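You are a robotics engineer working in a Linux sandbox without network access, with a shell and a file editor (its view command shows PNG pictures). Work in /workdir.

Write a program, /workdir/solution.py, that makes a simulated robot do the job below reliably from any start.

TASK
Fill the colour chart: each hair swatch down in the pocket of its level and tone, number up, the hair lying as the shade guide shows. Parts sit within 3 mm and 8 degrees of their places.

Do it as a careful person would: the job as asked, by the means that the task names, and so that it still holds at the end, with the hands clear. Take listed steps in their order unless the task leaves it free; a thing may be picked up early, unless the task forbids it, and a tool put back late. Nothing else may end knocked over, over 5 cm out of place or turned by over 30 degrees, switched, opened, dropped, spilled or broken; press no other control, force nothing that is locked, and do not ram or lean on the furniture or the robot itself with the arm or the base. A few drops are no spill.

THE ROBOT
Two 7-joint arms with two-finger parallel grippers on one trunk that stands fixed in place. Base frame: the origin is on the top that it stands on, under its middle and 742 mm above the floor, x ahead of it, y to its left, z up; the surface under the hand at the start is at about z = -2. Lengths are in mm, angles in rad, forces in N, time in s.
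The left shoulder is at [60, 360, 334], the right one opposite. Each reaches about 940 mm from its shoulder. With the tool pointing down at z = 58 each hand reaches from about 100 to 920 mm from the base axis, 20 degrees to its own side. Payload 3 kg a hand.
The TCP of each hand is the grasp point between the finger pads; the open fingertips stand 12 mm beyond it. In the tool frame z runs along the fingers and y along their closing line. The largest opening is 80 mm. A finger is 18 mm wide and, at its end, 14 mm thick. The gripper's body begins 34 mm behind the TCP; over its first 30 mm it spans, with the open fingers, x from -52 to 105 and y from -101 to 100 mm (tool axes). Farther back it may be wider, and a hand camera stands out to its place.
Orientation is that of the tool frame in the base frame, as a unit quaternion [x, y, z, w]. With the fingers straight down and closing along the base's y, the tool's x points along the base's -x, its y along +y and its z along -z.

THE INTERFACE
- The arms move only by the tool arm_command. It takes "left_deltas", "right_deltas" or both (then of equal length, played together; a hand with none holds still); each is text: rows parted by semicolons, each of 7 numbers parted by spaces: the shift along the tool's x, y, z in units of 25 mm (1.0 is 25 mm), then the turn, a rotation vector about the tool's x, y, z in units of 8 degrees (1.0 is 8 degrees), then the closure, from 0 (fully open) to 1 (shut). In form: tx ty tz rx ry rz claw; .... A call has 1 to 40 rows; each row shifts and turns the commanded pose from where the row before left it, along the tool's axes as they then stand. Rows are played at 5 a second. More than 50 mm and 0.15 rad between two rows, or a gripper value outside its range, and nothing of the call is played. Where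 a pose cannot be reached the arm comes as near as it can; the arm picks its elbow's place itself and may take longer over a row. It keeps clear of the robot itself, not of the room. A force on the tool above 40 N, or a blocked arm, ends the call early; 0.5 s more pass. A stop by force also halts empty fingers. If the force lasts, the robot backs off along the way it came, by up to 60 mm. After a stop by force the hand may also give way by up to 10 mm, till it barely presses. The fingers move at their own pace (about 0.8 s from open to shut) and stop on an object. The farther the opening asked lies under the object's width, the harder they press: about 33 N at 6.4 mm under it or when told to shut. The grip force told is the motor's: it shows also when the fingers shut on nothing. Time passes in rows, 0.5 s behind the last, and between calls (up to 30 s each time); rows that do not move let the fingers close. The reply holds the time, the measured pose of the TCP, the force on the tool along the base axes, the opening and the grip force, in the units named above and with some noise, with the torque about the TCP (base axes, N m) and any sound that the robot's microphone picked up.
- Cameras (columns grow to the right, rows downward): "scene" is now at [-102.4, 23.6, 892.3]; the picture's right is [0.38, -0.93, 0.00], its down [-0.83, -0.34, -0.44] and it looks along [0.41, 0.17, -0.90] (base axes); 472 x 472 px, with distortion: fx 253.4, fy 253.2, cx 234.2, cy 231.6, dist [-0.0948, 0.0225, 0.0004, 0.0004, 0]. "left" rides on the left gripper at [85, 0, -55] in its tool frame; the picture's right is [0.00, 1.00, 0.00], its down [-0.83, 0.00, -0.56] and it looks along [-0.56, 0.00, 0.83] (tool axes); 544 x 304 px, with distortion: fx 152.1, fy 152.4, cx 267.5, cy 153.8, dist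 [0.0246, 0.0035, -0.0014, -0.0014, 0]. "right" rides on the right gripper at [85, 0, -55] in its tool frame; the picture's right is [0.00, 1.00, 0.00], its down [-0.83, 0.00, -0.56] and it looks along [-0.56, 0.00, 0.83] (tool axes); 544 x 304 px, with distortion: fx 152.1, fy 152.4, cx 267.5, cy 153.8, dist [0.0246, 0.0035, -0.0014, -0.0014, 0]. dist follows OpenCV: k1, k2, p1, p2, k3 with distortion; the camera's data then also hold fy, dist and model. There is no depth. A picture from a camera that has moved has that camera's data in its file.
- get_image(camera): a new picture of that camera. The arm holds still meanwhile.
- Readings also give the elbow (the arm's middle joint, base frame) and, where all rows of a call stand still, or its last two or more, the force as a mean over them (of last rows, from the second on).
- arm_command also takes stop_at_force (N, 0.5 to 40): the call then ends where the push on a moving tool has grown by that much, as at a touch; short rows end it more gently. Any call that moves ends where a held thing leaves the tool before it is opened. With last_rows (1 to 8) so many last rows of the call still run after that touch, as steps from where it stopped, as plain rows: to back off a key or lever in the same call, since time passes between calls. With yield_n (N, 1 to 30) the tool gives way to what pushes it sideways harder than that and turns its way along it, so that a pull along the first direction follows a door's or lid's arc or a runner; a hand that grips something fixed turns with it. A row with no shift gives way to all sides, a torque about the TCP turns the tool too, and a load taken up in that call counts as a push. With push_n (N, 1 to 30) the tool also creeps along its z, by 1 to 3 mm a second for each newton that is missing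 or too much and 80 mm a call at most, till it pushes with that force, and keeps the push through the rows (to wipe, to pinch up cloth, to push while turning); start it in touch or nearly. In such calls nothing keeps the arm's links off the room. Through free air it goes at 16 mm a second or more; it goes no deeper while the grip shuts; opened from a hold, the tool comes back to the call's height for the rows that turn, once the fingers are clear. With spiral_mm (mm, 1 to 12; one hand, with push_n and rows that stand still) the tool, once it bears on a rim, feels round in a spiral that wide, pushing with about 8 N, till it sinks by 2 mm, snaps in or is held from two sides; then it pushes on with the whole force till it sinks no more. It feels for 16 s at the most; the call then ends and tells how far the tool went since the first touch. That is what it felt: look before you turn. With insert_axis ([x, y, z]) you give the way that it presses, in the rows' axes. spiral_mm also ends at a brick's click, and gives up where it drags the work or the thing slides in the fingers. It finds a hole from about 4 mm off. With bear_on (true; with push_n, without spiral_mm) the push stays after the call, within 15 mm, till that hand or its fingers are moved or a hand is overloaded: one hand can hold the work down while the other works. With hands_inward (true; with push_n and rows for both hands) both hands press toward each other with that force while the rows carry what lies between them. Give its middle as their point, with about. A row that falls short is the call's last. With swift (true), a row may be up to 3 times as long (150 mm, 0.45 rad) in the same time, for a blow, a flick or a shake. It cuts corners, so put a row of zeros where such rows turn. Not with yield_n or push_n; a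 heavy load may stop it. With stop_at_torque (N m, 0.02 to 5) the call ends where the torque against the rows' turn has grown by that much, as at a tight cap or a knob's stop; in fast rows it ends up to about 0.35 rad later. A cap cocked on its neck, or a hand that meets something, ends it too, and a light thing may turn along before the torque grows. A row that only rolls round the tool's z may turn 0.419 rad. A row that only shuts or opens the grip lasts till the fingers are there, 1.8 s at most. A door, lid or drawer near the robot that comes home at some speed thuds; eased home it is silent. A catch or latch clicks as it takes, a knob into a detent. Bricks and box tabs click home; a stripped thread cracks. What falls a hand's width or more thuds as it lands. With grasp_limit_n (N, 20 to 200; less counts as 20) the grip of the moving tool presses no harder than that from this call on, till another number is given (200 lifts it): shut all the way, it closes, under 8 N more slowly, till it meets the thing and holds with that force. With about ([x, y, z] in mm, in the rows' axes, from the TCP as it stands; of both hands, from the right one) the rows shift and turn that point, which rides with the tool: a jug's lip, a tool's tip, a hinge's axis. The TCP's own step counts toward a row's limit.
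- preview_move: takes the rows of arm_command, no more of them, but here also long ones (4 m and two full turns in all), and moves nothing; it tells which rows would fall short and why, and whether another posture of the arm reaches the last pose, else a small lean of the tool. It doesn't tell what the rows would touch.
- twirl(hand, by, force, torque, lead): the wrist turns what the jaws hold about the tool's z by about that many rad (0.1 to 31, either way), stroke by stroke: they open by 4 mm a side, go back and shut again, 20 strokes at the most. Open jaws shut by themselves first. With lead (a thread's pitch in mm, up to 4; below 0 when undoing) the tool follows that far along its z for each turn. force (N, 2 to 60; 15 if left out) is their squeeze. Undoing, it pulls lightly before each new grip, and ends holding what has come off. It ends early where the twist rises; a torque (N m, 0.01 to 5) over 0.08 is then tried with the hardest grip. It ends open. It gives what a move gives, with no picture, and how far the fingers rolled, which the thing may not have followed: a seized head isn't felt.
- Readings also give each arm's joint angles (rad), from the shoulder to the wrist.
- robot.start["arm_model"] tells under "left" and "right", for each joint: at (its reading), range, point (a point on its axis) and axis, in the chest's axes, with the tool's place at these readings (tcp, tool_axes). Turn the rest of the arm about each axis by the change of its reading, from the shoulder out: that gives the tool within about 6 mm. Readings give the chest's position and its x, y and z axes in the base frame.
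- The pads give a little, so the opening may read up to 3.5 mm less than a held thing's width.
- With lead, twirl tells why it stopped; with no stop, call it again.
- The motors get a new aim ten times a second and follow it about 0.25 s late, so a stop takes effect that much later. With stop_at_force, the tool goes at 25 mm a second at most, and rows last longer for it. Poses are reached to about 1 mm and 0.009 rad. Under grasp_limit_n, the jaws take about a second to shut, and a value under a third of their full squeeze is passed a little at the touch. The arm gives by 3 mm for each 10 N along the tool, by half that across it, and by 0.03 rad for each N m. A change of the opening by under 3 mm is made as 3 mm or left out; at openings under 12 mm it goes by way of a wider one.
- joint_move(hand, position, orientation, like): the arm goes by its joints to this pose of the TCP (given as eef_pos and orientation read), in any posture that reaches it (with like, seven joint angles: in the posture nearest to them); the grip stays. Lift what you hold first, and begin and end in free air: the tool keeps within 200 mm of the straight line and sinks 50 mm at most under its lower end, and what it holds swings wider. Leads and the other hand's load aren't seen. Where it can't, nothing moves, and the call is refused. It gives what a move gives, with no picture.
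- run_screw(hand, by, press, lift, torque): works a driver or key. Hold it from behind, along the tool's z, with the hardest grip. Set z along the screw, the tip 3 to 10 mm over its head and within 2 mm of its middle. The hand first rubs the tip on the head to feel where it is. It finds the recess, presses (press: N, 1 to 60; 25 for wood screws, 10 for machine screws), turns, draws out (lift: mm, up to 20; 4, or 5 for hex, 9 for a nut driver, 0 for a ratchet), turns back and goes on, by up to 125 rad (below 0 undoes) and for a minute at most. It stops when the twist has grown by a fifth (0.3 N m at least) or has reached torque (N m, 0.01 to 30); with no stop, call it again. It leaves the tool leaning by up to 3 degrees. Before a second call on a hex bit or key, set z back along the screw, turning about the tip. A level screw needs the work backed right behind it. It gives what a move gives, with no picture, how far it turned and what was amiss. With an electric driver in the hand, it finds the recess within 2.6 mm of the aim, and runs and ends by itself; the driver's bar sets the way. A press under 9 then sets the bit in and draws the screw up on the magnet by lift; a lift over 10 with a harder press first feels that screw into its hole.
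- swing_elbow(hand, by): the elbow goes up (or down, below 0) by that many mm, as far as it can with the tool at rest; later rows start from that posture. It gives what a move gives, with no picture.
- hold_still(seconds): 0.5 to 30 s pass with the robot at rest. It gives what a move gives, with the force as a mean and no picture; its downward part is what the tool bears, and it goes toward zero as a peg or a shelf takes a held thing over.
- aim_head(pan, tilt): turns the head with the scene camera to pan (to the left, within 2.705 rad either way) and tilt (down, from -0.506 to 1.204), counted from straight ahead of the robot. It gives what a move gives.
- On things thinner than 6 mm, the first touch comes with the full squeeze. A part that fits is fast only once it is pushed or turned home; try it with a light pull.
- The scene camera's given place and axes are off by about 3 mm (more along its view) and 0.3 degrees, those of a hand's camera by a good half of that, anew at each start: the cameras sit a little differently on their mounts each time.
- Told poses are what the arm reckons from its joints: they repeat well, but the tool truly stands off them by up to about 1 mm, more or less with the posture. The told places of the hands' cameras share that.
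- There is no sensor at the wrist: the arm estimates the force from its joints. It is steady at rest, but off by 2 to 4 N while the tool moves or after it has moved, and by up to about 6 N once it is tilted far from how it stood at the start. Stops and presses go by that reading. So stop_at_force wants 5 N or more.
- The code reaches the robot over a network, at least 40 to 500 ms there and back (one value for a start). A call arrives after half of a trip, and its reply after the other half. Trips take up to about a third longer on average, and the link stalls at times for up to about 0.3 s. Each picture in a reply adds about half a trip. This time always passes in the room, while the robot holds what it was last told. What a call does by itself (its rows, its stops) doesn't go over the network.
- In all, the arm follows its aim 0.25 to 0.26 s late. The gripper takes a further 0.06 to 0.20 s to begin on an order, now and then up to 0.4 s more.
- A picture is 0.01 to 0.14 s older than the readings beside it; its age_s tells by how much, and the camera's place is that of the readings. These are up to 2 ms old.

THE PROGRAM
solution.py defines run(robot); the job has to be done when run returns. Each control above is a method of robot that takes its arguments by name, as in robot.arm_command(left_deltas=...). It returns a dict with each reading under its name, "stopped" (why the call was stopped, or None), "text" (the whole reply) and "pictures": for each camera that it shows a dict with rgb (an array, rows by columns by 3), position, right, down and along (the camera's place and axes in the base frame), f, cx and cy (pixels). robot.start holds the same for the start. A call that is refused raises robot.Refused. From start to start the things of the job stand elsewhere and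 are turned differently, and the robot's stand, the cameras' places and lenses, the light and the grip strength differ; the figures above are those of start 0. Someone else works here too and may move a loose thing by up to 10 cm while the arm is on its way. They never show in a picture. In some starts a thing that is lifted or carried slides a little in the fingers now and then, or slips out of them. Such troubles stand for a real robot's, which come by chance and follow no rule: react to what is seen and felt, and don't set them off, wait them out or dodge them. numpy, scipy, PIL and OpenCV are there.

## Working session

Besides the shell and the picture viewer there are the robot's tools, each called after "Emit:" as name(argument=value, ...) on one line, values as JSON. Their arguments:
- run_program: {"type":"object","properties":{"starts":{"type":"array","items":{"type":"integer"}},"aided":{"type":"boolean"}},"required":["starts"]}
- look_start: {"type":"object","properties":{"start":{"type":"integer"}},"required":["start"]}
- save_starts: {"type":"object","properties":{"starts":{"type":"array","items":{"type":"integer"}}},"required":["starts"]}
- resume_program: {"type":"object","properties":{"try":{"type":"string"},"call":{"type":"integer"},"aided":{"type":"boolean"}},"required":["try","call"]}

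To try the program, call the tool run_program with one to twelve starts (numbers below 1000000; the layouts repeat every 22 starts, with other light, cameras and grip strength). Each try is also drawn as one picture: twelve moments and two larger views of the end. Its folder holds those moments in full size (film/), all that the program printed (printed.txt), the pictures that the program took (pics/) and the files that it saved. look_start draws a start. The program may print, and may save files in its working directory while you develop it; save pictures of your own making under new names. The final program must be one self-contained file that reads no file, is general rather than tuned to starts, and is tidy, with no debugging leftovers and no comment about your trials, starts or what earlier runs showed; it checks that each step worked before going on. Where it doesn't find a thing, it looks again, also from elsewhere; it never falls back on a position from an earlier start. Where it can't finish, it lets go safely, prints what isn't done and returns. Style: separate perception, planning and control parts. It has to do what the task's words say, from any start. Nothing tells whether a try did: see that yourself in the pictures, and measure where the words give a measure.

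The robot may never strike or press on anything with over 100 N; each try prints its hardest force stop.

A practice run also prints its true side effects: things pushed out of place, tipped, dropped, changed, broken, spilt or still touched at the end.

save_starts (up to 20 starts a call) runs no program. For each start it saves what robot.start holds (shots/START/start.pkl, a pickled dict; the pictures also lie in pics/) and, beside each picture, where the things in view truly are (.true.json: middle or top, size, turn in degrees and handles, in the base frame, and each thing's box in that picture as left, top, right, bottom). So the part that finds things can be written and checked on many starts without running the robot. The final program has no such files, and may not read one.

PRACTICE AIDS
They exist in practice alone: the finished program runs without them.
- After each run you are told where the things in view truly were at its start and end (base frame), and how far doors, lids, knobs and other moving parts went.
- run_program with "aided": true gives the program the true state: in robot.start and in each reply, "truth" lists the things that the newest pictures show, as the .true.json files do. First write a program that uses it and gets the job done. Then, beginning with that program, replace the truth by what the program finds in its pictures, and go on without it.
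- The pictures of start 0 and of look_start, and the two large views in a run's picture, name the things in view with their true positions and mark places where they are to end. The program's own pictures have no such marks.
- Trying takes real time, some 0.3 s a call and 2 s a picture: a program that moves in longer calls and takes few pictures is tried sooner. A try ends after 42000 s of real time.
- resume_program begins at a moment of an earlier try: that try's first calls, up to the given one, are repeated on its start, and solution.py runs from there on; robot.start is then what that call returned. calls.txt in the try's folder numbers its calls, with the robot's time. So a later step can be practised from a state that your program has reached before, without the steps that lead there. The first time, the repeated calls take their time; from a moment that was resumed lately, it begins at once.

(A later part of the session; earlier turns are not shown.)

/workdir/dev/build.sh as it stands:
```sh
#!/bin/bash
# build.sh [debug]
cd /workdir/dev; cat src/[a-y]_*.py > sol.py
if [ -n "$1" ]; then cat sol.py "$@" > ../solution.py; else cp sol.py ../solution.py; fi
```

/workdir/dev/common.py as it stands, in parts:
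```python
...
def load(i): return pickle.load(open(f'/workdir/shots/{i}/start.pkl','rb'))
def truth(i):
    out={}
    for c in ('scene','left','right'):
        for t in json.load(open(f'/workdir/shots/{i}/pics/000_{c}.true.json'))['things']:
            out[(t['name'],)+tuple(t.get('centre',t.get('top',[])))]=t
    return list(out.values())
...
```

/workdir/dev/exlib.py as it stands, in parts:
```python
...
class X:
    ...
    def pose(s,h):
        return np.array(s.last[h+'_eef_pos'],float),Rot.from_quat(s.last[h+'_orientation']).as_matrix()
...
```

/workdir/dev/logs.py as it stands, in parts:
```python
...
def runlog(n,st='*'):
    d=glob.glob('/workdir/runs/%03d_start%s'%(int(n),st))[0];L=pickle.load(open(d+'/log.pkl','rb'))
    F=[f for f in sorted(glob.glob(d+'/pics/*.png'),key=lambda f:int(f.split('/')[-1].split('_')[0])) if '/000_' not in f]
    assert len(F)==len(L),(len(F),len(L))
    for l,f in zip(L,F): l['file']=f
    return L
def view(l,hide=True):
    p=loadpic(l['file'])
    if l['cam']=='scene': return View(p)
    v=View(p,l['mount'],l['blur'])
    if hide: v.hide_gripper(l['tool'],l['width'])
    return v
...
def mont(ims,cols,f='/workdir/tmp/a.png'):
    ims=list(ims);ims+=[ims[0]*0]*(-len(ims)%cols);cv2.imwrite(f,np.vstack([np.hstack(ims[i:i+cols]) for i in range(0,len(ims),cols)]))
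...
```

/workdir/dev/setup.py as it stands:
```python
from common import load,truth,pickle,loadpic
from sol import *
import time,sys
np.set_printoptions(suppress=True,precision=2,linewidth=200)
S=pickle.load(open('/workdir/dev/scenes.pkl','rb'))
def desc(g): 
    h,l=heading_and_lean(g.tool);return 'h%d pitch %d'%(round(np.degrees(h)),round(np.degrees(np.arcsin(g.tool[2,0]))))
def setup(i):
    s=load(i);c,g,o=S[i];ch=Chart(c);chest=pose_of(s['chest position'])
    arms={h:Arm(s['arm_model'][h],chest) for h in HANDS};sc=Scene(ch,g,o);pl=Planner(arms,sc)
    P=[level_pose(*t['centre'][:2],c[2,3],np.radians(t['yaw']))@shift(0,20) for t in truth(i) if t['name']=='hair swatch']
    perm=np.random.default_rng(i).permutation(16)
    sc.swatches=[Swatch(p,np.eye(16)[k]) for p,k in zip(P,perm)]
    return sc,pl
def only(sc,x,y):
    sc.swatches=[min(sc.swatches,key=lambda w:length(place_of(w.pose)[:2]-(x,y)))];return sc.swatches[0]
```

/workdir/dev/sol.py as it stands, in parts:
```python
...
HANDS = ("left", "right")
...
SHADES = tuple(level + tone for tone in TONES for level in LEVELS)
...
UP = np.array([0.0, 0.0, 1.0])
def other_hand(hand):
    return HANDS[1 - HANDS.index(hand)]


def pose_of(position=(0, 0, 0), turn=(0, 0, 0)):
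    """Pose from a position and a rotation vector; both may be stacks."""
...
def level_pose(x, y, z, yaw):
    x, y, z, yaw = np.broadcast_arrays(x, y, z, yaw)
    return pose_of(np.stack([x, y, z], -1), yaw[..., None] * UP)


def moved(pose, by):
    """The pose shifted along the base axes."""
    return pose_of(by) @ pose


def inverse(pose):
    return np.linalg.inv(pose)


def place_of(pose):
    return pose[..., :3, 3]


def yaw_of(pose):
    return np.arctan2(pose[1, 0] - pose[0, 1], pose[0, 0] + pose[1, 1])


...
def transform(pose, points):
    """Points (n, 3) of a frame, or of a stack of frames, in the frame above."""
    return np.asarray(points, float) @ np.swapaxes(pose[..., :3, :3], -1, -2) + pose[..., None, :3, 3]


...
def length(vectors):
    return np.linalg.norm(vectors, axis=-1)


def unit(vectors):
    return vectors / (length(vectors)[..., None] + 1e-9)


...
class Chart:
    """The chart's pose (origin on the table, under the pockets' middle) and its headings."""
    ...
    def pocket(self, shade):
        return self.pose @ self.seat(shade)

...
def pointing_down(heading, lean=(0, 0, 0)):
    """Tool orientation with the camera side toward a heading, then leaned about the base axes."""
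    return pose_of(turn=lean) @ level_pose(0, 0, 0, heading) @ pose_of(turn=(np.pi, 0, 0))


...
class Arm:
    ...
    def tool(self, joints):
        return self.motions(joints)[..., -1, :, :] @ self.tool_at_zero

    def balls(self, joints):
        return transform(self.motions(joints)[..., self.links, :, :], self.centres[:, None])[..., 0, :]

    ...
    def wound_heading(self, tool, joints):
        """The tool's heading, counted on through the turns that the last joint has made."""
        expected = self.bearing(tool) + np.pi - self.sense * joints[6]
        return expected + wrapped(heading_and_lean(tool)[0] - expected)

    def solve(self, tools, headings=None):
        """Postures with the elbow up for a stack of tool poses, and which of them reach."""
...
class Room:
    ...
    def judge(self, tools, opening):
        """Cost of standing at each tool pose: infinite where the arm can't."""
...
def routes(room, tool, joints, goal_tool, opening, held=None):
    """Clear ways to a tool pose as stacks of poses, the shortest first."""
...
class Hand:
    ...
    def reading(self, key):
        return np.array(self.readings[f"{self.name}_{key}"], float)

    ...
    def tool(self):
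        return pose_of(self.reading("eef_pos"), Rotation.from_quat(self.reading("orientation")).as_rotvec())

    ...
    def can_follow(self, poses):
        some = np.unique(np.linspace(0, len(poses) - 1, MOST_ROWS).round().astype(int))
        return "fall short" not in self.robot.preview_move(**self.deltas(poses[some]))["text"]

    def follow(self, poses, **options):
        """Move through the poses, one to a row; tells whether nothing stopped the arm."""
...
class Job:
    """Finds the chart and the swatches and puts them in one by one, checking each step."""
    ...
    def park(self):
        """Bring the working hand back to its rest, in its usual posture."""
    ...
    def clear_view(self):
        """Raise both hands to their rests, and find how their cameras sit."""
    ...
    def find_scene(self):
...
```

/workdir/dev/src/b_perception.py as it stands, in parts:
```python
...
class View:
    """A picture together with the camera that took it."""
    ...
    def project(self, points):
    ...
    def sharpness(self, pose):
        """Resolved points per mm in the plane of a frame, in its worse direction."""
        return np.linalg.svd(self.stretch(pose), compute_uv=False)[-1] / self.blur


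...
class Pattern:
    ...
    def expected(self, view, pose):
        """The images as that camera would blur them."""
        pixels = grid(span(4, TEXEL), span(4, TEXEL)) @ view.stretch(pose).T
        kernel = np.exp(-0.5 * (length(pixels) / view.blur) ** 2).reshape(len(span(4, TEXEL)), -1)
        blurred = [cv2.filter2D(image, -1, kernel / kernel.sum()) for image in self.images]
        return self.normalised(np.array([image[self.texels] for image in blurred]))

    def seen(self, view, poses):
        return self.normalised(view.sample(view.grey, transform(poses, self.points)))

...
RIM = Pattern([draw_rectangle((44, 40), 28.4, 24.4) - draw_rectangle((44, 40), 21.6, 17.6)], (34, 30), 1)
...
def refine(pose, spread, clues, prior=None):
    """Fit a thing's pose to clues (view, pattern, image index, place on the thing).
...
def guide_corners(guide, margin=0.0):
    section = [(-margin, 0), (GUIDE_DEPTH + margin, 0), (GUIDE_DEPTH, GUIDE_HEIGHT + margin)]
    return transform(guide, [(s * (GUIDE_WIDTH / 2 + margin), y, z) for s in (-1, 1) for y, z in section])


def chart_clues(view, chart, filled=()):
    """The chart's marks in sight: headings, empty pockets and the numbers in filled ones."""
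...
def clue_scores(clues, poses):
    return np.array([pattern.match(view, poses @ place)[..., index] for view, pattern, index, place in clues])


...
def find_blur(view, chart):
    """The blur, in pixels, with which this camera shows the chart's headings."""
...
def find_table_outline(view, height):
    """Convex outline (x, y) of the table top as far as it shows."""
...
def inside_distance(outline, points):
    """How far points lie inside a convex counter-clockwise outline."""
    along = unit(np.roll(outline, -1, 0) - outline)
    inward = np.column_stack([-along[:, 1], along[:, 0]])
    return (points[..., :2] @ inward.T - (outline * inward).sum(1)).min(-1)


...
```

```bash
cd /workdir/runs/; grep -A8 'INSERT 6.3\|INSERT 8.3' 011_start38/printed.txt | cut -c1-220 | head -70; grep -B1 -A9 'INSERT 8.6' 011_start25/printed.txt | cut -c1-220;  grep -B1 -A7 'INSERT 10.4' 011_start4/printed.txt | cut -c1-220; cd ../dev; cat > tmp1.py <<'E'
from logs import *
for st,ns in ((38,(277,296,313,333,350,89+21)),(4,(189,192,199,204,209))):
  L=runlog(11,st)
  for l in L:
    if any(abs(l['n']-n)<2 for n in ns):
        ch=Chart(l['chart']);t=min(l['truth'],key=lambda t:length(np.array(t['centre'])-place_of(l['tool'])))
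        print(l['n'],place_of(l['tool']),{k:v for k,v in t.items() if k!='box'},[ (place_of(n[1]),SHADES[n[2].argmax()],place_of(ch.pocket(SHADES[n[2].argmax()]))) for n in l['notes'] if n[0]=='read'][:1])
E
OMP_NUM_THREADS=1 python tmp1.py
```

```text
 156.5 #90 INSERT 8.3 right cost 0.0 [ 444.5 -198.4   -8.4] 88.3 h-90 p0 
 163.5    read 8.3(0.98/2.6/3.8) 1.4s
 166.4    read 8.3(0.94/1.3/0.7) 0.3s
 178.7    held [-0.34 -0.79 -0.31] [-1.32  0.18  0.77] [0.64] [0.93] 
 178.7    pocket [-0.94  0.51  1.15]
 183.6    STOP #107 stopped in row 6 (right hand): the force on the tool changed by as much as was asked; the commanded pose now lies on the row's lin [431.6, 42.5, 24.5] [0.2, 1.0, 0.8] 19.2
 185.4    STOP #108 stopped in row 2 (right hand): it sank and bears again, or is held from two sides; the commanded pose is now the measured one [431.9, 41.4, 21.6] [1.3, 1.6, 2.8] 19.2
 185.4    SPIRAL 34.1]
right joints allow a turn about the tool's z of: [1.92, -5.236]
--
 217.2 #131 INSERT 8.3 right cost 0.0 [429.8  41.6   3.3] -93.9 h-90 p0 
 220.3    read 6.1(0.96/1.3/0.9) 8.3(0.98/2.5/3.6) 2.5s
 224.4    read 8.3(0.95/1.3/0.7) 0.5s
 232.1    held [-0.05 -1.03  0.51] [-0.98  0.09  0.32] [0.95] [0.95] 
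 232.1    pocket [-0.86  0.42  1.46]
 238.6    seat True [-0.31  0.59 -0.15] F [0.4 0.1 7.6] 19.2
 241.8    read 8.3(0.96/1.3/1.0) 0.4s
 241.8 #151 INSERT 6.6 right cost 0.0 [468.4 293.5  -9.1] 4.1 h-90 p0 
 246.8    read 6.6(0.98/1.9/2.4) 10.3(0.98/1.9/3.7) 1.1s
--
 396.6 #258 INSERT 6.3 left cost 0.0 [ 190.7 -171.5   -7.1] 52.3 h-90 p0 
 411.5    read 6.3(0.98/1.9/2.8) 1.1s
 413.9    read 6.3(0.98/1.1/0.8) 0.2s
 427.1    held [ 0.06 -0.92  0.72] [-1.34  0.27  0.4 ] [0.87] [0.97] 
 427.1    pocket [-0.61  0.95  1.91]
 431.6    seat True [-0.63  0.18 -0.35] F [-2.6  1.1  9.7] 19.2
 434.3    read 6.3(0.98/1.2/1.0) 0.3s
 434.3 #278 INSERT 6.3 left cost 0.0 [434.3  87.6   3.4] -94.3 h-90 p0 
 436.4    read 6.1(0.98/1.2/1.1) 4.1(0.99/1.2/1.9) 8.1(0.98/1.2/1.0) 8.3(0.99/2.1/3.7) 6.3(0.99/2.3/3.9) 10.3(0.99/1.9/4.9) 2.1s
 440.1    read 6.3(0.98/1.1/0.9) 0.4s
 447.5    held [ 0.14 -1.16  0.93] [-1.37  0.49 -0.33] [0.81] [0.96] 
 447.5    pocket [-0.83  0.98  2.07]
 453.2    seat True [-0.39 -0.27  0.3 ] F [-1.2  1.7  6.9] 19.2
 456.3    read 6.3(0.97/1.2/1.0) 0.3s
 456.3 #297 INSERT 6.3 left cost 0.0 [433.4  87.5   3.5] -94.7 h-90 p0 
 458.4    read 6.1(0.98/1.2/1.2) 8.1(0.98/1.2/1.1) 4.1(0.99/1.1/1.8) 8.3(0.99/2.1/4.0) 6.3(0.99/2.3/3.9) 10.3(0.99/1.9/4.7) 2.0s
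 461.9    read 6.3(0.98/1.1/1.0) 0.3s
 469.4    held [ 0.1  -0.98  1.04] [-1.    0.18  0.07] [0.75] [0.97] 
 469.4    pocket [-1.02  1.18  1.92]
 473.5    seat True [ 0.16 -0.26 -0.1 ] F [-2.7  1.1  8.2] 19.2
 476.6    read 6.3(0.98/1.2/1.0) 0.3s
 476.6 #314 INSERT 6.3 left cost 0.0 [434.3  87.7   3.2] -93.9 h-90 p0 
 478.7    read 6.1(0.98/1.2/1.2) 8.1(0.98/1.2/1.0) 4.1(0.99/1.2/1.9) 8.3(0.99/2.1/4.0) 6.3(0.99/2.3/3.8) 10.3(0.99/1.9/4.9) 2.0s
 482.4    read 6.3(0.98/1.1/1.0) 0.4s
 490.0    held [ 0.03 -1.48  1.16] [-1.04 -0.07  0.38] [0.85] [0.97] 
 490.0    pocket [-0.88  0.85  2.11]
 496.7    seat True [-0.05  0.05 -0.06] F [-2.4  0.6  8.8] 19.2
 499.4    read 6.3(0.98/1.2/1.0) 0.3s
 499.4 #334 INSERT 6.3 left cost 0.0 [433.7  87.3   3.3] -94.5 h-90 p0 
 501.5    read 6.1(0.98/1.2/1.0) 4.1(0.99/1.1/1.8) 8.1(0.98/1.2/1.0) 8.3(0.99/2.1/3.7) 6.3(0.99/2.3/3.9) 10.3(0.99/1.9/4.9) 2.1s
 505.1    read 6.3(0.98/1.1/1.0) 0.4s
 512.8    held [ 0.05 -1.65  1.53] [-0.91  0.08  0.4 ] [0.72] [0.97] 
 512.8    pocket [-0.82  1.02  1.95]
 517.1    seat True [-0.54 -0.14  0.37] F [-1.8  0.3  7.9] 19.2
 519.7    read 6.3(0.98/1.2/1.0) 0.3s
 519.7 #351 INSERT 8.4 left cost 0.0 [ 316.8 -327.3   -7.3] 20.3 h-90 p0 
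 528.4    read 8.4(0.99/2.2/3.9) 10.1(0.98/1.0/0.9) 1.2s
 496.5    read 4.1(0.99/1.0/1.5) 0.3s
 496.5 #312 INSERT 8.6 left cost 2.0 [ 338.1 -406.9   -7.4] -28.8 h90 p-12 
 502.3    read 8.6(0.98/0.9/0.6) 0.5s
 512.7    held [-0.4   0.44  0.17] [1.59 0.88 0.92] [0.93] [0.97] 
 512.7    pocket [ 0.23 -0.19 -0.37]
 517.0    seat True [0.26 0.   0.31] F [ 0.5 -1.5  7. ] 19.2
 520.6    read  0.0s
Setback: 8.6 is no longer where it was.
 521.6 SEARCH 1
 530.2 #333 look [ 198. -372.   -7.] 65.0
 534.8    read 6.3(0.98/2.2/3.0) 1.3s
 267.2    read 4.4(0.99/1.5/3.9) 0.3s
 267.2 #185 INSERT 10.4 right cost 0.9 [541.  241.6  -5.6] -65.4 h-90 p0 
 270.4    read 10.4(0.99/1.6/2.9) 0.7s
 272.2    read 10.4(0.99/1.2/1.6) 0.3s
 281.6    held [-0.07  0.18 -1.93] [-3.1   0.33  0.25] [0.68] [0.97] 
 281.6    pocket [-0.39  0.5   0.23]
 283.9    STOP #199 stopped in row 4 (right hand): the force on the tool changed by as much as was asked; the commanded pose now lies on the row's lin [361.1, -93.3, 30.3] [-0.4, -0.1, 0.4] 19.2
 285.3    STOP #200 stopped in row 2 (right hand): it sank and bears again, or is held from two sides; the commanded pose is now the measured one [358.8, -93.6, 26.3] [-0.4, -0.4, -0.3] 19.2
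 285.3    SPIRAL 04.0]
111 [431.1  41.4  53.7] {'name': 'hair swatch', 'centre': [412.0, 43.0, 12.0], 'size': [25.0, 56.0, 18.0], 'yaw': -94.0, 'tilt': 0, 'foot_top_z': [3.0, 21.0]} [(array([429.79,  41.61,   3.34]), '8.3', array([430.16,  41.15,   0.24]))]
278 [435.   87.7  52.2] {'name': 'hair swatch', 'centre': [415.0, 89.0, 12.0], 'size': [25.0, 56.0, 18.0], 'yaw': -94.0, 'tilt': 0, 'foot_top_z': [3.0, 21.0]} [(array([434.29,  87.57,   3.38]), '6.3', array([433.57,  87.03,   0.24]))]
297 [433.4  87.5  51.4] {'name': 'hair swatch', 'centre': [415.0, 89.0, 12.0], 'size': [25.0, 56.0, 18.0], 'yaw': -94.0, 'tilt': 0, 'foot_top_z': [3.0, 21.0]} [(array([433.43,  87.45,   3.45]), '6.3', array([433.57,  87.03,   0.24]))]
314 [434.6  87.7  50.8] {'name': 'hair swatch', 'centre': [415.0, 89.0, 12.0], 'size': [25.0, 56.0, 18.0], 'yaw': -94.0, 'tilt': 0, 'foot_top_z': [3.0, 21.0]} [(array([434.26,  87.67,   3.22]), '6.3', array([433.57,  87.03,   0.24]))]
334 [433.9  87.4  51.1] {'name': 'hair swatch', 'centre': [415.0, 89.0, 12.0], 'size': [25.0, 56.0, 18.0], 'yaw': -94.0, 'tilt': 0, 'foot_top_z': [3.0, 21.0]} [(array([433.73,  87.33,   3.31]), '6.3', array([433.57,  87.03,   0.24]))]
351 [433.8  88.   51. ] {'name': 'hair swatch', 'centre': [415.0, 89.0, 12.0], 'size': [25.0, 56.0, 18.0], 'yaw': -94.0, 'tilt': 0, 'foot_top_z': [3.0, 21.0]} [(array([434.38,  87.59,   2.93]), '6.3', array([433.57,  87.03,   0.24]))]
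188 [564.6 252.   55.4] {'name': 'hair swatch', 'centre': [524.0, 234.0, 4.0], 'size': [25.0, 56.0, 18.0], 'yaw': -66.0, 'tilt': 0, 'foot_top_z': [-5.0, 13.0]} [(array([541.42, 242.17,  -6.11]), '10.4', array([360.61, -93.75,   4.35]))]
191 [541.2 242.   54.8] {'name': 'hair swatch', 'centre': [524.0, 234.0, 4.0], 'size': [25.0, 56.0, 18.0], 'yaw': -66.0, 'tilt': 0, 'foot_top_z': [-5.0, 13.0]} [(array([542.48, 242.18,  -5.84]), '10.4', array([360.61, -93.75,   4.35]))]
```

```bash
cd /workdir/dev; cat > ba2.py <<'E'
from logs import *
import copy
def adj(v,c):
    w=copy.copy(v);w.pose=v.pose@pose_of(c[:3],c[3:6]*1e-2);w.focal=v.focal*(1+c[6]*1e-2);return w
for st in sys.argv[1:]:
  L=runlog(11,st)
  tz=[t['foot_top_z'][0] for l in L[:8] for t in l['truth'] if t['name']=='hair swatch'][:1]
  for h in HANDS:
    ls=[l for l in L if l['cam']==h and l['chart'] is not None]
    ch=Chart(L[-1]['chart']);C=[]
    for l in ls[:60]:
        v=view(l);cl=[c for c in chart_clues(v,ch) if v.sharpness(ch.pose@c[3])>.45]
        if not cl: continue
        cl=[c for c,s in zip(cl,clue_scores(cl,ch.pose)) if s>.6]
        if len(cl)<3: continue
        p=refine(ch.pose,(2,2,2,0,0,.01),cl);cl=[c for c,s in zip(cl,clue_scores(cl,p)) if s>.8]
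        if len(cl)>=3: C.append((v,cl,[c[1].expected(v,p@c[3])[c[2]] for c in cl]))
    C=C[:12]
    def res(x,fw):
        P=ch.pose@level_pose(*x[:3],x[3]*1e-2);r=[]
        for v,cl,ex in C:
            w=adj(v,x[4:]);r+=[c[1].seen(w,P@c[3])-e for c,e in zip(cl,ex)]
        return np.concatenate(r+[.02*x[4:7],.1*x[7:10],fw*x[10:]])
    for fw in (10,.01):
        x=least_squares(res,np.zeros(11)+.01,args=(fw,),method='lm',xtol=1e-4).x
        print(st,h,len(C),'true z',tz,'z %.1f'%(ch.table+x[2]),'xy',x[:2],'mount',x[4:7],'rot deg',np.degrees(x[7:10]*1e-2),'f%% %.2f'%x[10],'cost %.2f'%(res(x,fw)**2).sum())
E
(OMP_NUM_THREADS=1 python ba2.py 38 4 & OMP_NUM_THREADS=1 python ba2.py 2 25; wait)
```

```text
38 left 2 true z [-7.0] z -7.5 xy [-1.02  1.06] mount [ 0.21 -0.07 -0.2 ] rot deg [-0.25  0.13  0.04] f% -0.00 cost 3.15
38 left 2 true z [-7.0] z -7.5 xy [-0.85  1.02] mount [ 0.06 -0.08 -0.11] rot deg [-0.25  0.13  0.06] f% -0.07 cost 3.14
38 right 12 true z [-7.0] z -5.5 xy [-0.34  0.46] mount [-0.26  0.82 -2.12] rot deg [-0.37  0.05  0.02] f% 0.00 cost 12.99
38 right 12 true z [-7.0] z -5.2 xy [-0.34  0.45] mount [-0.25  1.01 -2.56] rot deg [-0.38  0.05  0.03] f% 0.11 cost 12.98
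4 left 1 true z [-5.0] z -5.2 xy [-1.72  0.15] mount [0. 0. 0.] rot deg [-0.12  0.35  0.24] f% -0.00 cost 2.11
4 left 1 true z [-5.0] z -4.7 xy [-1.69 -0.4 ] mount [-0. -0. -0.] rot deg [-0.07  0.35  0.23] f% -0.32 cost 2.10
4 right 12 true z [-5.0] z -3.9 xy [0.44 0.8 ] mount [-0.14  1.1  -0.95] rot deg [-0.14 -0.07 -0.01] f% 0.00 cost 23.06
4 right 12 true z [-5.0] z -3.9 xy [0.44 0.8 ] mount [-0.15  1.11 -0.98] rot deg [-0.14 -0.07 -0.01] f% 0.02 cost 23.06
2 left 12 true z [-5.0] z -4.8 xy [ 0.01 -0.13] mount [ 0.07 -0.38 -0.32] rot deg [ 0.02 -0.09 -0.08] f% -0.00 cost 16.16
2 left 12 true z [-5.0] z -4.5 xy [ 0.26 -0.12] mount [-0.21 -0.26 -0.43] rot deg [ 0.01 -0.08 -0.08] f% -0.10 cost 16.15
2 right 5 true z [-5.0] z -3.3 xy [-0.65  0.6 ] mount [-0.08  1.07 -1.1 ] rot deg [-0.14  0.14 -0.13] f% -0.00 cost 7.25
2 right 5 true z [-5.0] z -3.2 xy [-0.62  0.58] mount [-0.08  1.11 -1.12] rot deg [-0.14  0.13 -0.13] f% -0.04 cost 7.25
25 left 12 true z [-7.0] z -5.8 xy [ 0.26 -0.03] mount [-0.19  1.13 -0.8 ] rot deg [0.07 0.11 0.07] f% 0.00 cost 9.59
25 left 12 true z [-7.0] z -5.5 xy [0.26 0.  ] mount [-0.17  1.36 -1.26] rot deg [0.08 0.11 0.07] f% 0.15 cost 9.57
25 right 12 true z [-7.0] z -6.1 xy [ 0.07 -0.2 ] mount [-0.69  0.23 -0.57] rot deg [-0.02  0.1  -0.08] f% -0.01 cost 21.93
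25 right 12 true z [-7.0] z -6.3 xy [ 0.05 -0.27] mount [-0.52 -0.04 -0.07] rot deg [-0.04  0.06 -0.07] f% -0.26 cost 21.65
```

```bash
cd /workdir/dev; cat > tmp1.py <<'E'
from logs import *
for r,st in ((11,38),(11,4),(11,2),(11,25),(10,4)):
  L=runlog(r,st)
  tz=[t['foot_top_z'][0] for l in L[:8] for t in l['truth'] if t['name']=='hair swatch'][:1]
  for h in HANDS:
    l=[l for l in L if l['cam']==h and l['chart'] is not None][0]
    ch=Chart(L[-1]['chart']);v=view(l);find_blur(v,ch)
    for which in (0,1):
      cl=[c for c in chart_clues(v,ch) if which or c[1] is RIM]
      p=refine(ch.pose,(5,5,5,.02,.02,.02),cl)
      turn=np.cross(p[:3,2],UP);t=place_of(l['tool']);fix=pose_of(t)@pose_of(turn=turn)@pose_of(-t)
      q=fix@p
      print(st,h,which,len(cl),tz,place_of(q),np.degrees(yaw_of(q)).round(2),'cam rot',np.degrees(turn@v.pose[:3,:3]))
E
OMP_NUM_THREADS=1 python tmp1.py
```

```text
38 left 0 16 [-7.0] [398.89  66.9   -7.81] -94.22 cam rot [-0.39  0.06  0.04]
38 left 1 24 [-7.0] [398.82  67.04  -7.9 ] -94.26 cam rot [-0.36  0.09  0.06]
38 right 0 16 [-7.0] [398.72  66.48  -8.29] -94.26 cam rot [-0.57 -0.05 -0.03]
38 right 1 24 [-7.0] [398.61  66.82  -8.34] -94.25 cam rot [-0.55  0.05  0.04]
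4 left 0 16 [-5.0] [397.64 -24.29  -5.17] -91.73 cam rot [-0.34  0.4   0.27]
4 left 1 24 [-5.0] [397.36 -24.46  -5.32] -91.74 cam rot [-0.25  0.34  0.23]
4 right 0 16 [-5.0] [397.34 -25.96  -5.12] -91.5 cam rot [-0.2  -0.08 -0.05]
4 right 1 24 [-5.0] [397.21 -25.79  -5.28] -91.49 cam rot [-0.15 -0.03 -0.02]
2 left 0 16 [-5.0] [411.7   -1.1   -4.91] -99.9 cam rot [-0.12 -0.12 -0.08]
2 left 1 24 [-5.0] [411.58  -0.94  -4.94] -99.92 cam rot [-0.08 -0.1  -0.07]
2 right 0 16 [-5.0] [410.94  -0.53  -5.72] -100.01 cam rot [-0.    0.06  0.04]
2 right 1 24 [-5.0] [411.14  -0.58  -5.26] -100.04 cam rot [-0.13  0.06  0.04]
25 left 0 16 [-7.0] [381.37 -32.87  -6.88] -83.26 cam rot [-0.15  0.2   0.14]
25 left 1 24 [-7.0] [381.15 -32.93  -7.17] -83.3 cam rot [-0.04  0.18  0.13]
25 right 0 16 [-7.0] [381.46 -32.65  -6.75] -83.38 cam rot [-0.09 -0.03 -0.02]
25 right 1 24 [-7.0] [381.35 -32.59  -6.74] -83.4 cam rot [-0.08 -0.01 -0.01]
4 left 0 16 [-5.0] [397.12 -25.39  -4.39] -91.6 cam rot [-0.39  0.18  0.12]
4 left 1 24 [-5.0] [396.85 -25.2   -4.72] -91.64 cam rot [-0.27  0.22  0.15]
4 right 0 16 [-5.0] [397.04 -26.07  -4.94] -91.51 cam rot [-0.24 -0.04 -0.03]
4 right 1 24 [-5.0] [396.92 -25.93  -5.08] -91.51 cam rot [-0.2  0.   0. ]
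```

```bash
cd /workdir/dev; cat t_scene.py; cat t_plan.py; cat > tmp1.py <<'E'
from setup import *
from logs import mont
ims=[]
for i in range(22):
    c,g,o=S[i];s=load(i);v=View(s['pictures']['scene'])
    r=cv2.minAreaRect(o);B=cv2.boxPoints(r)
    P=np.array([t['centre'] for t in truth(i) if t['name']=='hair swatch'])
    loc=transform(inverse(c),P)
    print(i,np.round(r[0]),np.round(sorted(r[1])),round((r[2]+45)%90-45),'arm L',inside_distance(B,np.array([160,360.])).round(),'R',inside_distance(B,np.array([160,-360.])).round(),'guide back',inside_distance(B,guide_corners(g)).min().round(),'sw min',inside_distance(B,P).min().round(),'max from chart',length(loc[:,:2]).max().round(),loc.min(0)[:2].round(),loc.max(0)[:2].round())
    im=v.rgb[:,:,::-1].astype(np.uint8).copy()
    for O,col in ((o,(0,255,0)),(B,(0,0,255))):
        Q=np.vstack([np.linspace(a,b,20) for a,b in zip(O,np.roll(O,-1,0))]);cv2.polylines(im,[v.project(np.c_[Q,np.full(len(Q),-5)]).astype(np.int32)],True,col,1)
    ims.append(cv2.resize(im,(340,340),interpolation=cv2.INTER_AREA))
mont(ims[:12],4)
E
OMP_NUM_THREADS=1 python tmp1.py
```

```text
from common import load,truth,pickle
from sol import *
import time
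out={};ims=[]
for i in range(22):
    s=load(i);t=time.time();v=View(s['pictures']['scene']);T=truth(i)
    c=find_chart_outline(v);c[2,3]=T[0]['foot_top_z'][0];g=find_guide(v,Chart(c));o=find_table_outline(v,c[2,3])
    out[i]=(c,g,o)
    gt=[t for t in T if t['name']!='hair swatch']
    print(i,place_of(c).round(),np.degrees(yaw_of(c)).round(1),'guide',place_of(inverse(c)@g).round(),np.degrees(yaw_of(g)).round(1),(place_of(g@shift(0,96.5))[:2]-gt[0]['centre'][:2]).round() if gt else '',gt[0]['yaw'] if gt else '','%.1fs'%(time.time()-t))
    im=s['pictures']['scene']['rgb'][:,:,::-1].copy()
    for P in (transform(c,corners(BOARD_BOX)),guide_corners(g),np.c_[o,np.full(len(o),-5)]):
        cv2.polylines(im,[cv2.convexHull(v.project(P).round().astype(np.int32))],True,(0,0,255))
    ims.append(im[60:360,60:420])
pickle.dump(out,open('scenes.pkl','wb'))
ims+= [ims[0]*0]*3
cv2.imwrite('../tmp/a.png',np.vstack([np.hstack(ims[r*5:r*5+5]) for r in range(5)]))
from common import load,truth,pickle
from sol import *
import time,sys
np.set_printoptions(suppress=True,precision=2,linewidth=200)
S=pickle.load(open('scenes.pkl','rb'));n=collections.Counter()
def desc(g): 
    h,l=heading_and_lean(g.tool);return 'h%d pitch %d'%(round(np.degrees(h)),round(np.degrees(np.arcsin(g.tool[2,0]))))
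for i in map(int,sys.argv[1:]):
    s=load(i);c,g,o=S[i];ch=Chart(c);chest=pose_of(s['chest position']);t0=time.time()
    arms={h:Arm(s['arm_model'][h],chest) for h in HANDS};sc=Scene(ch,g,o);pl=Planner(arms,sc)
    P=[level_pose(*t['centre'][:2],c[2,3],np.radians(t['yaw']))@shift(0,20) for t in truth(i) if t['name']=='hair swatch']
    perm=np.random.default_rng(i).permutation(16)
    sc.swatches=[Swatch(p,np.eye(16)[k]) for p,k in zip(P,perm)]
    tools={h:pose_of(s[h+'_eef_pos'],Rotation.from_quat(s[h+'_orientation']).as_rotvec()) for h in HANDS};J={h:np.array(s[h+'_joint angles']) for h in HANDS};rows=[0]
    def go(h,goal,op,sw=None,held=None):
        t=time.time();r=next(routes(pl.room(h,sw,J[other_hand(h)]),tools[h],J[h],goal,op,held),None)
        if r is None or time.time()-t>2: print('    ROUTE',r is not None,h,place_of(tools[h]),place_of(goal),'%.1fs'%(time.time()-t))
        if r is not None:
            rows[0]+=len(r)
            for a,b in zip(r,r[1:]): assert length(turn_between(a,b))<.149
            if held is not None and r[:,2,3].max()>c[2,3]+90: print('    high carry',r[:,2,3].max().round())
        tools[h]=goal;J[h]=arms[h].solve(goal[None])[0][0]
    for h in HANDS: go(h,arms[h].rest_pose(),80)
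    for sw in sc.swatches:
        if not pl.outlooks(place_of(sw.pose)+18*UP,65,tools): print('no outlook',place_of(sw.pose))
    act=None
    for k in range(30):
        if not sc.loose():break
        m=pl.next_move(sc.loose(),act);n[m.kind]+=1
        if m.kind is None: print('   STUCK',[(place_of(w.pose).round(),np.degrees(yaw_of(w.pose)).round()) for w in sc.loose()]);break
        if m.cost>EASY or m.kind!='insert': print('  ',m.kind,m.hand,'%.1f'%m.cost,place_of(m.swatch.pose).round(),np.degrees(yaw_of(m.swatch.pose)).round(),desc(m.grasp),(place_of(m.target)-place_of(m.swatch.pose)).round(),'intr',pl.room(m.hand).intrusion((m.swatch.pose@m.grasp.tool)[None]))
        if act and act!=m.hand: go(act,arms[act].rest_pose(),32)
        act=m.hand;go(act,moved(m.swatch.pose@m.grasp.tool,LIFT*UP),32)
        goal=moved(m.target@m.grasp.tool,(LIFT-10*(m.kind=='insert'))*UP)
        if m.kind=='drag': tools[act]=goal;J[act]=arms[act].solve(goal[None])[0][0]
        else: go(act,goal,20,m.swatch,inverse(m.grasp.tool))
        m.swatch.pose=m.target
    print('L',i,'moves',k,'rows',rows,'%.0fs'%(time.time()-t0),flush=True)
print(n)
0 [360. 156.] [ 878. 1294.] -44 arm L 154.0 R 137.0 guide back 24.0 sw min 159.0 max from chart 452.0 [-419. -301.] [325. 196.]
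1 [396.  41.] [ 884. 1302.] -10 arm L 152.0 R 215.0 guide back 43.0 sw min 157.0 max from chart 467.0 [-432. -305.] [411. 211.]
2 [394.  22.] [ 889. 1310.] -9 arm L 158.0 R 240.0 guide back 44.0 sw min 204.0 max from chart 422.0 [-417. -257.] [357. 144.]
3 [364. -19.] [ 886. 1311.] 7 arm L 254.0 R 198.0 guide back 37.0 sw min 227.0 max from chart 424.0 [-417. -235.] [382. 135.]
4 [376.  -6.] [ 885. 1318.] -2 arm L 216.0 R 236.0 guide back 39.0 sw min 212.0 max from chart 405.0 [-362. -251.] [395. 183.]
5 [388.  21.] [ 885. 1306.] -5 arm L 188.0 R 245.0 guide back 66.0 sw min 238.0 max from chart 439.0 [-418. -221.] [324. 148.]
6 [379. -75.] [ 879. 1302.] 15 arm L 175.0 R 156.0 guide back 26.0 sw min 193.0 max from chart 471.0 [-467. -264.] [433. 145.]
7 [404. 124.] [ 884. 1314.] -8 arm L 167.0 R 143.0 guide back 28.0 sw min 106.0 max from chart 465.0 [-458. -354.] [348. 115.]
8 [365. -25.] [ 890. 1310.] 0 arm L 240.0 R 240.0 guide back 30.0 sw min 165.0 max from chart 420.0 [-413. -300.] [383. 154.]
9 [312. -16.] [ 896. 1325.] -1 arm L 288.0 R 304.0 guide back 29.0 sw min 195.0 max from chart 396.0 [-377. -270.] [364. 145.]
10 [361.  11.] [ 898. 1324.] -5 arm L 217.0 R 274.0 guide back 55.0 sw min 137.0 max from chart 394.0 [-386. -325.] [390. 146.]
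11 [338. -56.] [ 892. 1330.] -15 arm L 166.0 R 325.0 guide back 69.0 sw min 205.0 max from chart 354.0 [-327. -255.] [333. 164.]
12 [360. 214.] [ 892. 1311.] 6 arm L 263.0 R 105.0 guide back 28.0 sw min 212.0 max from chart 403.0 [-335. -153.] [395. 216.]
13 [371. -73.] [ 882. 1306.] 13 arm L 184.0 R 171.0 guide back 79.0 sw min 192.0 max from chart 452.0 [-378. -267.] [332. 160.]
14 [355. 165.] [ 885. 1317.] -34 arm L 172.0 R 114.0 guide back 50.0 sw min 239.0 max from chart 451.0 [-443. -216.] [393. 158.]
15 [364. -26.] [ 880. 1307.] -1 arm L 232.0 R 239.0 guide back 33.0 sw min 132.0 max from chart 449.0 [-413. -324.] [346. 161.]
16 [384.  97.] [ 884. 1309.] -4 arm L 200.0 R 183.0 guide back 32.0 sw min 195.0 max from chart 433.0 [-433. -264.] [425. 143.]
17 [314. -35.] [ 882. 1310.] 1 arm L 257.0 R 279.0 guide back 30.0 sw min 219.0 max from chart 424.0 [-421. -239.] [401. 162.]
18 [375. 127.] [ 886. 1311.] 1 arm L 232.0 R 172.0 guide back 25.0 sw min 196.0 max from chart 438.0 [-427. -246.] [366. 229.]
19 [388.  75.] [ 886. 1313.] -15 arm L 149.0 R 177.0 guide back 41.0 sw min 184.0 max from chart 434.0 [-423. -274.] [381. 130.]
20 [322. -43.] [ 886. 1322.] 10 arm L 235.0 R 227.0 guide back 44.0 sw min 222.0 max from chart 425.0 [-398. -224.] [419. 147.]
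21 [384. -32.] [ 878. 1310.] 12 arm L 226.0 R 153.0 guide back 24.0 sw min 191.0 max from chart 407.0 [-398. -266.] [366. 151.]
```

View /workdir/tmp/a.png

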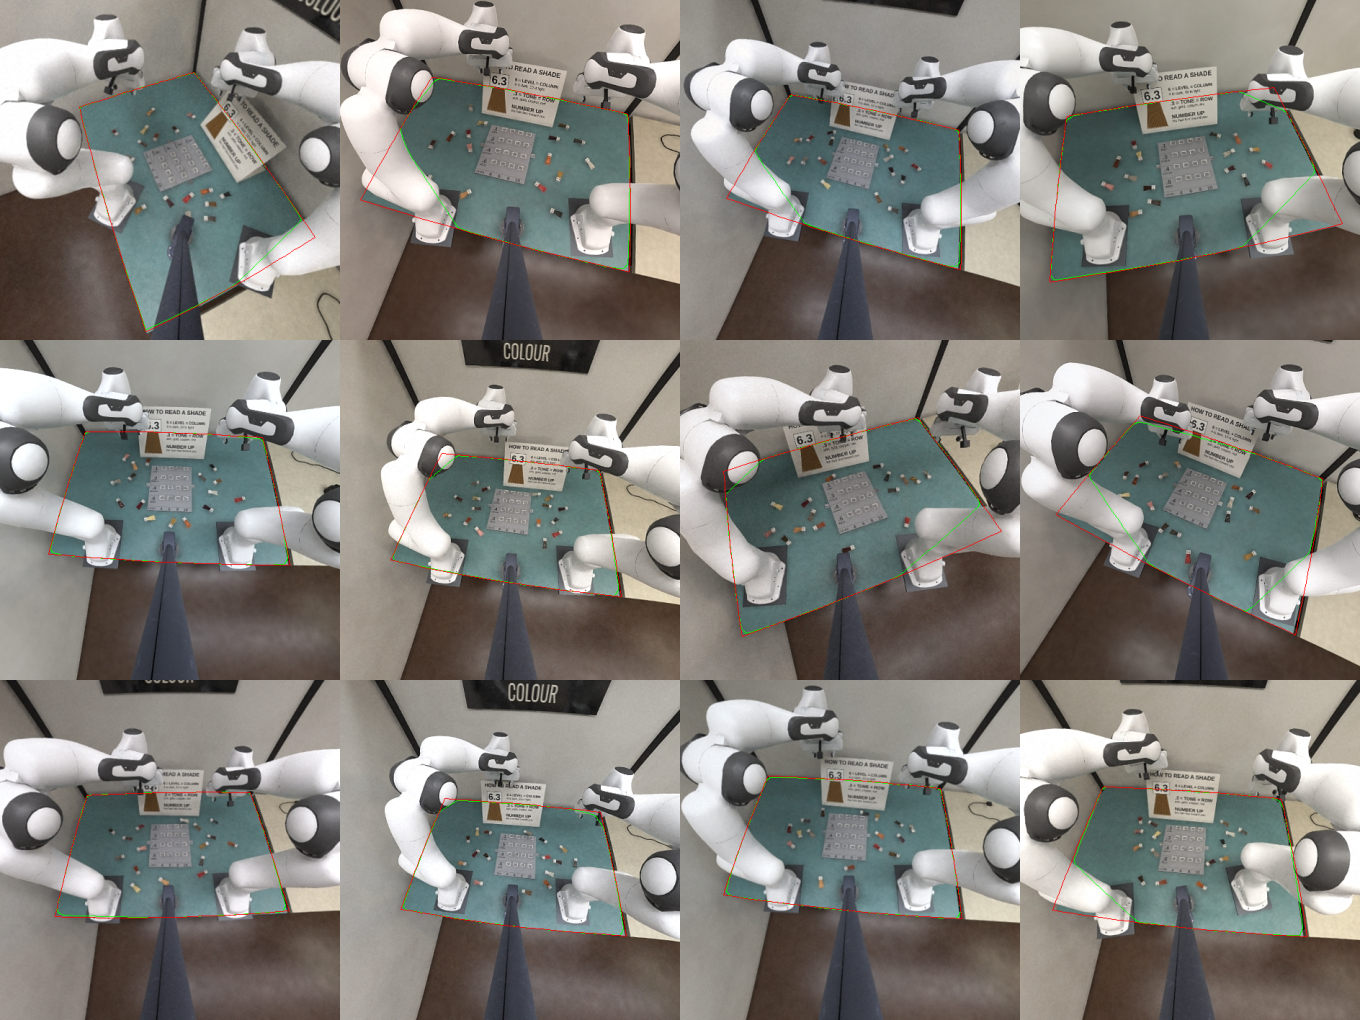

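```bash
cd /workdir/dev
head -c 900 ../runs/011_start25/calls.txt; cat > tmp1.py <<'E'
from setup import *
for i in range(22):
    c,g,o=S[i];B=cv2.boxPoints(cv2.minAreaRect(o));al=unit(np.roll(B,-1,0)-B);inw=np.c_[-al[:,1],al[:,0]];off=(B*inw).sum(1)
    k=lambda d:np.argmax(-inw@d[:2]);far,left,right=k(c[:3,1]),k(-c[:3,0]),k(c[:3,0]);s=load(i)
    d=lambda p,e:int(np.dot(p[:2],inw[e])-off[e])
    print(i,'L axis-left',d((60,360),left),'R axis-right',d((60,-360),right),'R axis-far',d((60,-360),far),'L-far',d((60,360),far),'start tcp',[(d(s[h+'_eef_pos'],far),d(s[h+'_eef_pos'],left),d(s[h+'_eef_pos'],right),int(s[h+'_eef_pos'][2])) for h in HANDS],np.round(s['left_joint angles'][2],1),np.round(s['right_joint angles'][2],1))
print(s['arm_model']['left']['range'])
E
OMP_NUM_THREADS=1 python tmp1.py
```

```text
1 3.6 s arm_command
2 4.8 s joint_move
3 4.9 s get_image
4 8.0 s arm_command
5 8.9 s joint_move
6 9.1 s get_image
7 9.5 s get_image
8 10.5 s preview_move
9 14.3 s arm_command
10 14.4 s get_image
11 16.5 s preview_move
12 20.1 s arm_command
13 20.3 s preview_move
14 23.7 s arm_command
15 23.9 s get_image
16 26.3 s preview_move
17 29.7 s arm_command
18 29.9 s get_image
19 30.1 s get_image
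20 30.3 s get_image
21 30.8 s preview_move
22 34.5 s arm_command
23 34.6 s get_image
24 37.0 s preview_move
25 38.4 s arm_command
26 38.6 s get_image
27 41.1 s preview_move
28 42.5 s arm_command
29 42.7 s get_image
30 45.2 s preview_move
31 46.6 s arm_command
32 46.8 s get_image
33 49.2 s preview_move
34 50.4 s arm_command
35 50.6 s get_image
36 52.6 s preview_move
37 53.7 s arm_command
38 53.8 s get_image
39 56.0 s preview_move
40 57.6 s arm_command
41 57.7 s get_image
42 59.7 s preview_move
43 64.9 s ar0 L axis-left 709 R axis-right 67 R axis-far 295 L-far 796 start tcp [(598, 390, 904, 344), (158, 578, 715, 310)] -0.0 0.1
1 L axis-left 397 R axis-right 196 R axis-far 701 L-far 830 start tcp [(192, 500, 802, 278), (299, 975, 326, 319)] 0.1 0.1
2 L axis-left 376 R axis-right 223 R axis-far 711 L-far 830 start tcp [(254, 430, 879, 262), (205, 882, 428, 249)] 0.1 0.1
3 L axis-left 241 R axis-right 354 R axis-far 786 L-far 697 start tcp [(138, 484, 826, 244), (410, 979, 331, 265)] 0.1 0.1
4 L axis-left 301 R axis-right 296 R axis-far 748 L-far 768 start tcp [(304, 447, 870, 283), (369, 943, 373, 319)] 0.1 0.1
5 L axis-left 340 R axis-right 247 R axis-far 739 L-far 796 start tcp [(149, 534, 771, 302), (355, 971, 334, 323)] 0.1 0.1
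6 L axis-left 149 R axis-right 455 R axis-far 819 L-far 639 start tcp [(256, 659, 642, 276), (463, 1071, 230, 313)] 0.0 0.0
7 L axis-left 472 R axis-right 128 R axis-far 714 L-far 816 start tcp [(360, 473, 840, 260), (205, 857, 456, 313)] 0.1 0.1
8 L axis-left 269 R axis-right 319 R axis-far 749 L-far 749 start tcp [(282, 515, 794, 308), (315, 936, 372, 257)] 0.1 0.1
9 L axis-left 292 R axis-right 313 R axis-far 691 L-far 707 start tcp [(101, 522, 802, 270), (319, 1026, 299, 283)] 0.1 0.0
10 L axis-left 342 R axis-right 264 R axis-far 714 L-far 780 start tcp [(172, 514, 809, 326), (323, 989, 334, 307)] 0.1 0.1
11 L axis-left 334 R axis-right 299 R axis-far 636 L-far 821 start tcp [(227, 469, 861, 317), (296, 1038, 292, 318)] 0.1 0.0
12 L axis-left 478 R axis-right 115 R axis-far 804 L-far 728 start tcp [(357, 524, 786, 344), (314, 919, 390, 285)] -0.0 0.1
13 L axis-left 161 R axis-right 442 R axis-far 808 L-far 646 start tcp [(329, 660, 644, 261), (518, 999, 306, 292)] 0.1 0.1
14 L axis-left 660 R axis-right 58 R axis-far 396 L-far 795 start tcp [(429, 357, 960, 295), (218, 763, 553, 267)] 0.0 0.1
15 L axis-left 269 R axis-right 317 R axis-far 741 L-far 748 start tcp [(205, 611, 695, 260), (331, 1099, 207, 268)] 0.0 0.0
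16 L axis-left 414 R axis-right 175 R axis-far 732 L-far 783 start tcp [(230, 489, 819, 289), (249, 995, 313, 273)] 0.1 0.1
17 L axis-left 254 R axis-right 336 R axis-far 702 L-far 684 start tcp [(100, 455, 854, 251), (216, 910, 399, 234)] 0.1 0.1
18 L axis-left 416 R axis-right 173 R axis-far 767 L-far 753 start tcp [(281, 517, 793, 246), (221, 1036, 274, 257)] 0.1 0.1
19 L axis-left 466 R axis-right 151 R axis-far 647 L-far 833 start tcp [(395, 316, 996, 315), (269, 858, 454, 336)] 0.0 0.1
20 L axis-left 217 R axis-right 395 R axis-far 757 L-far 630 start tcp [(237, 624, 697, 337), (346, 1095, 226, 286)] 0.1 0.0
21 L axis-left 205 R axis-right 400 R axis-far 822 L-far 675 start tcp [(141, 653, 656, 282), (484, 1039, 271, 254)] -0.0 0.1
[[-2.86234, 2.86234], [-1.72788, 1.72788], [-2.86234, 2.86234], [0.10472, 3.03687], [-2.86234, 2.86234], [-0.57596, 3.12414], [-3.64774, 2.07694]]
```

```bash
cd /workdir/dev; cat > tmp1.py <<'E'
from logs import *
L=runlog(11,25)
l=[l for l in L if l['cam']=='scene'][1];v=view(l)
o=find_table_outline(v,-7);B=cv2.boxPoints(cv2.minAreaRect(o));al=unit(np.roll(B,-1,0)-B);inw=np.c_[-al[:,1],al[:,0]];off=(B*inw).sum(1)
print(B)
for px in ((305,925),(320,1178)):
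    p=least_squares(lambda p:v.project(np.r_[p,-742])-(np.array(px)/2.5-.5),[0,0]).x;print(p,p@inw.T-off)
for p in ((753.7,-329.8),(822,-387.5),(785.7,-384.3),(772.8,-391.7)): print(np.array(p)@inw.T-off)
E
OMP_NUM_THREADS=1 python tmp1.py; cat > ex7.py <<'E'


import pickle
def run(robot):
    job=Job(robot);job.clear_view();job.find_scene();job.park();log=[]
    np.set_printoptions(suppress=True,precision=2,linewidth=200)
    rng=np.random.default_rng(1)
    for name,sg in (('left',1),('right',-1)):
        hand=job.hands[name];arm=job.arms[name]
        goals=[(300,-300,60,0),(400,0,180,0),(220,-400,-160,30),(400,0,180,0),(250,150,90,0),(400,0,180,0),(200,-150,-90,0),(350,50,0,0),(450,300,100,0),(400,0,180,0),(130,120,0,0),(400,0,180,0)]
        for x,y,h,p in goals:
            goal=moved(pointing_down(np.radians(h*sg))@pose_of(turn=(0,np.radians(p),0)),(x,y*sg,110))
            room=job.planner.room(name,None,job.hands[other_hand(name)].joints)
            if np.isinf(room.judge(goal[None],80)[0]): print('skip',x,y);continue
            r=next(routes(room,hand.tool,hand.joints,goal,80),None)
            if r is None or not hand.can_follow(r): print('no route',x,y);continue
            for k in range(0,len(r),3):
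                a,q=hand.aim,hand.joints;ok=hand.follow(r[k:k+3]);log.append((name,'move',a,q,r[k:k+3],hand.joints,hand.reading('elbow')))
                m=arm.solve(hand.tool[None],np.array([arm.wound_heading(hand.tool,hand.joints)]))[0][0]
                dev=length(arm.balls(m)-arm.balls(hand.joints)).max()
                if dev>130:
                    q=hand.joints;res=robot.swing_elbow(hand=name,by=200);hand.readings.update(res);hand.aim=hand.tool
                    print('  swing',q,hand.joints,dev.round(),length(arm.balls(m)-arm.balls(hand.joints)).max().round(),res['text'][-200:].split('\n')[-1]);log.append((name,'swing',a,q,None,hand.joints,hand.reading('elbow')))
                if not ok: print(hand.readings['text'][-200:]);break
            print(name,x,y,h,p,hand.joints,m,dev.round())
        job.active=name;job.park()
    pickle.dump((log,dict(robot.start,pictures=None)),open('elbow.pkl','wb'))
E
./build.sh ex7.py
```

```text
[[-156.92  575.38]
 [   4.92 -719.38]
 [ 873.85 -610.77]
 [ 712.    684.  ]]
[-152.85  623.35] [   9.99 1351.94  865.69  -47.09]
[-627.43  565.49] [-468.1  1353.39 1343.79  -48.54]
[ 791.32  293.7    84.37 1011.14]
[ 851.93  227.98   23.75 1076.87]
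[ 816.31  235.65   59.38 1069.19]
[ 802.59  229.91   73.09 1074.93]
```

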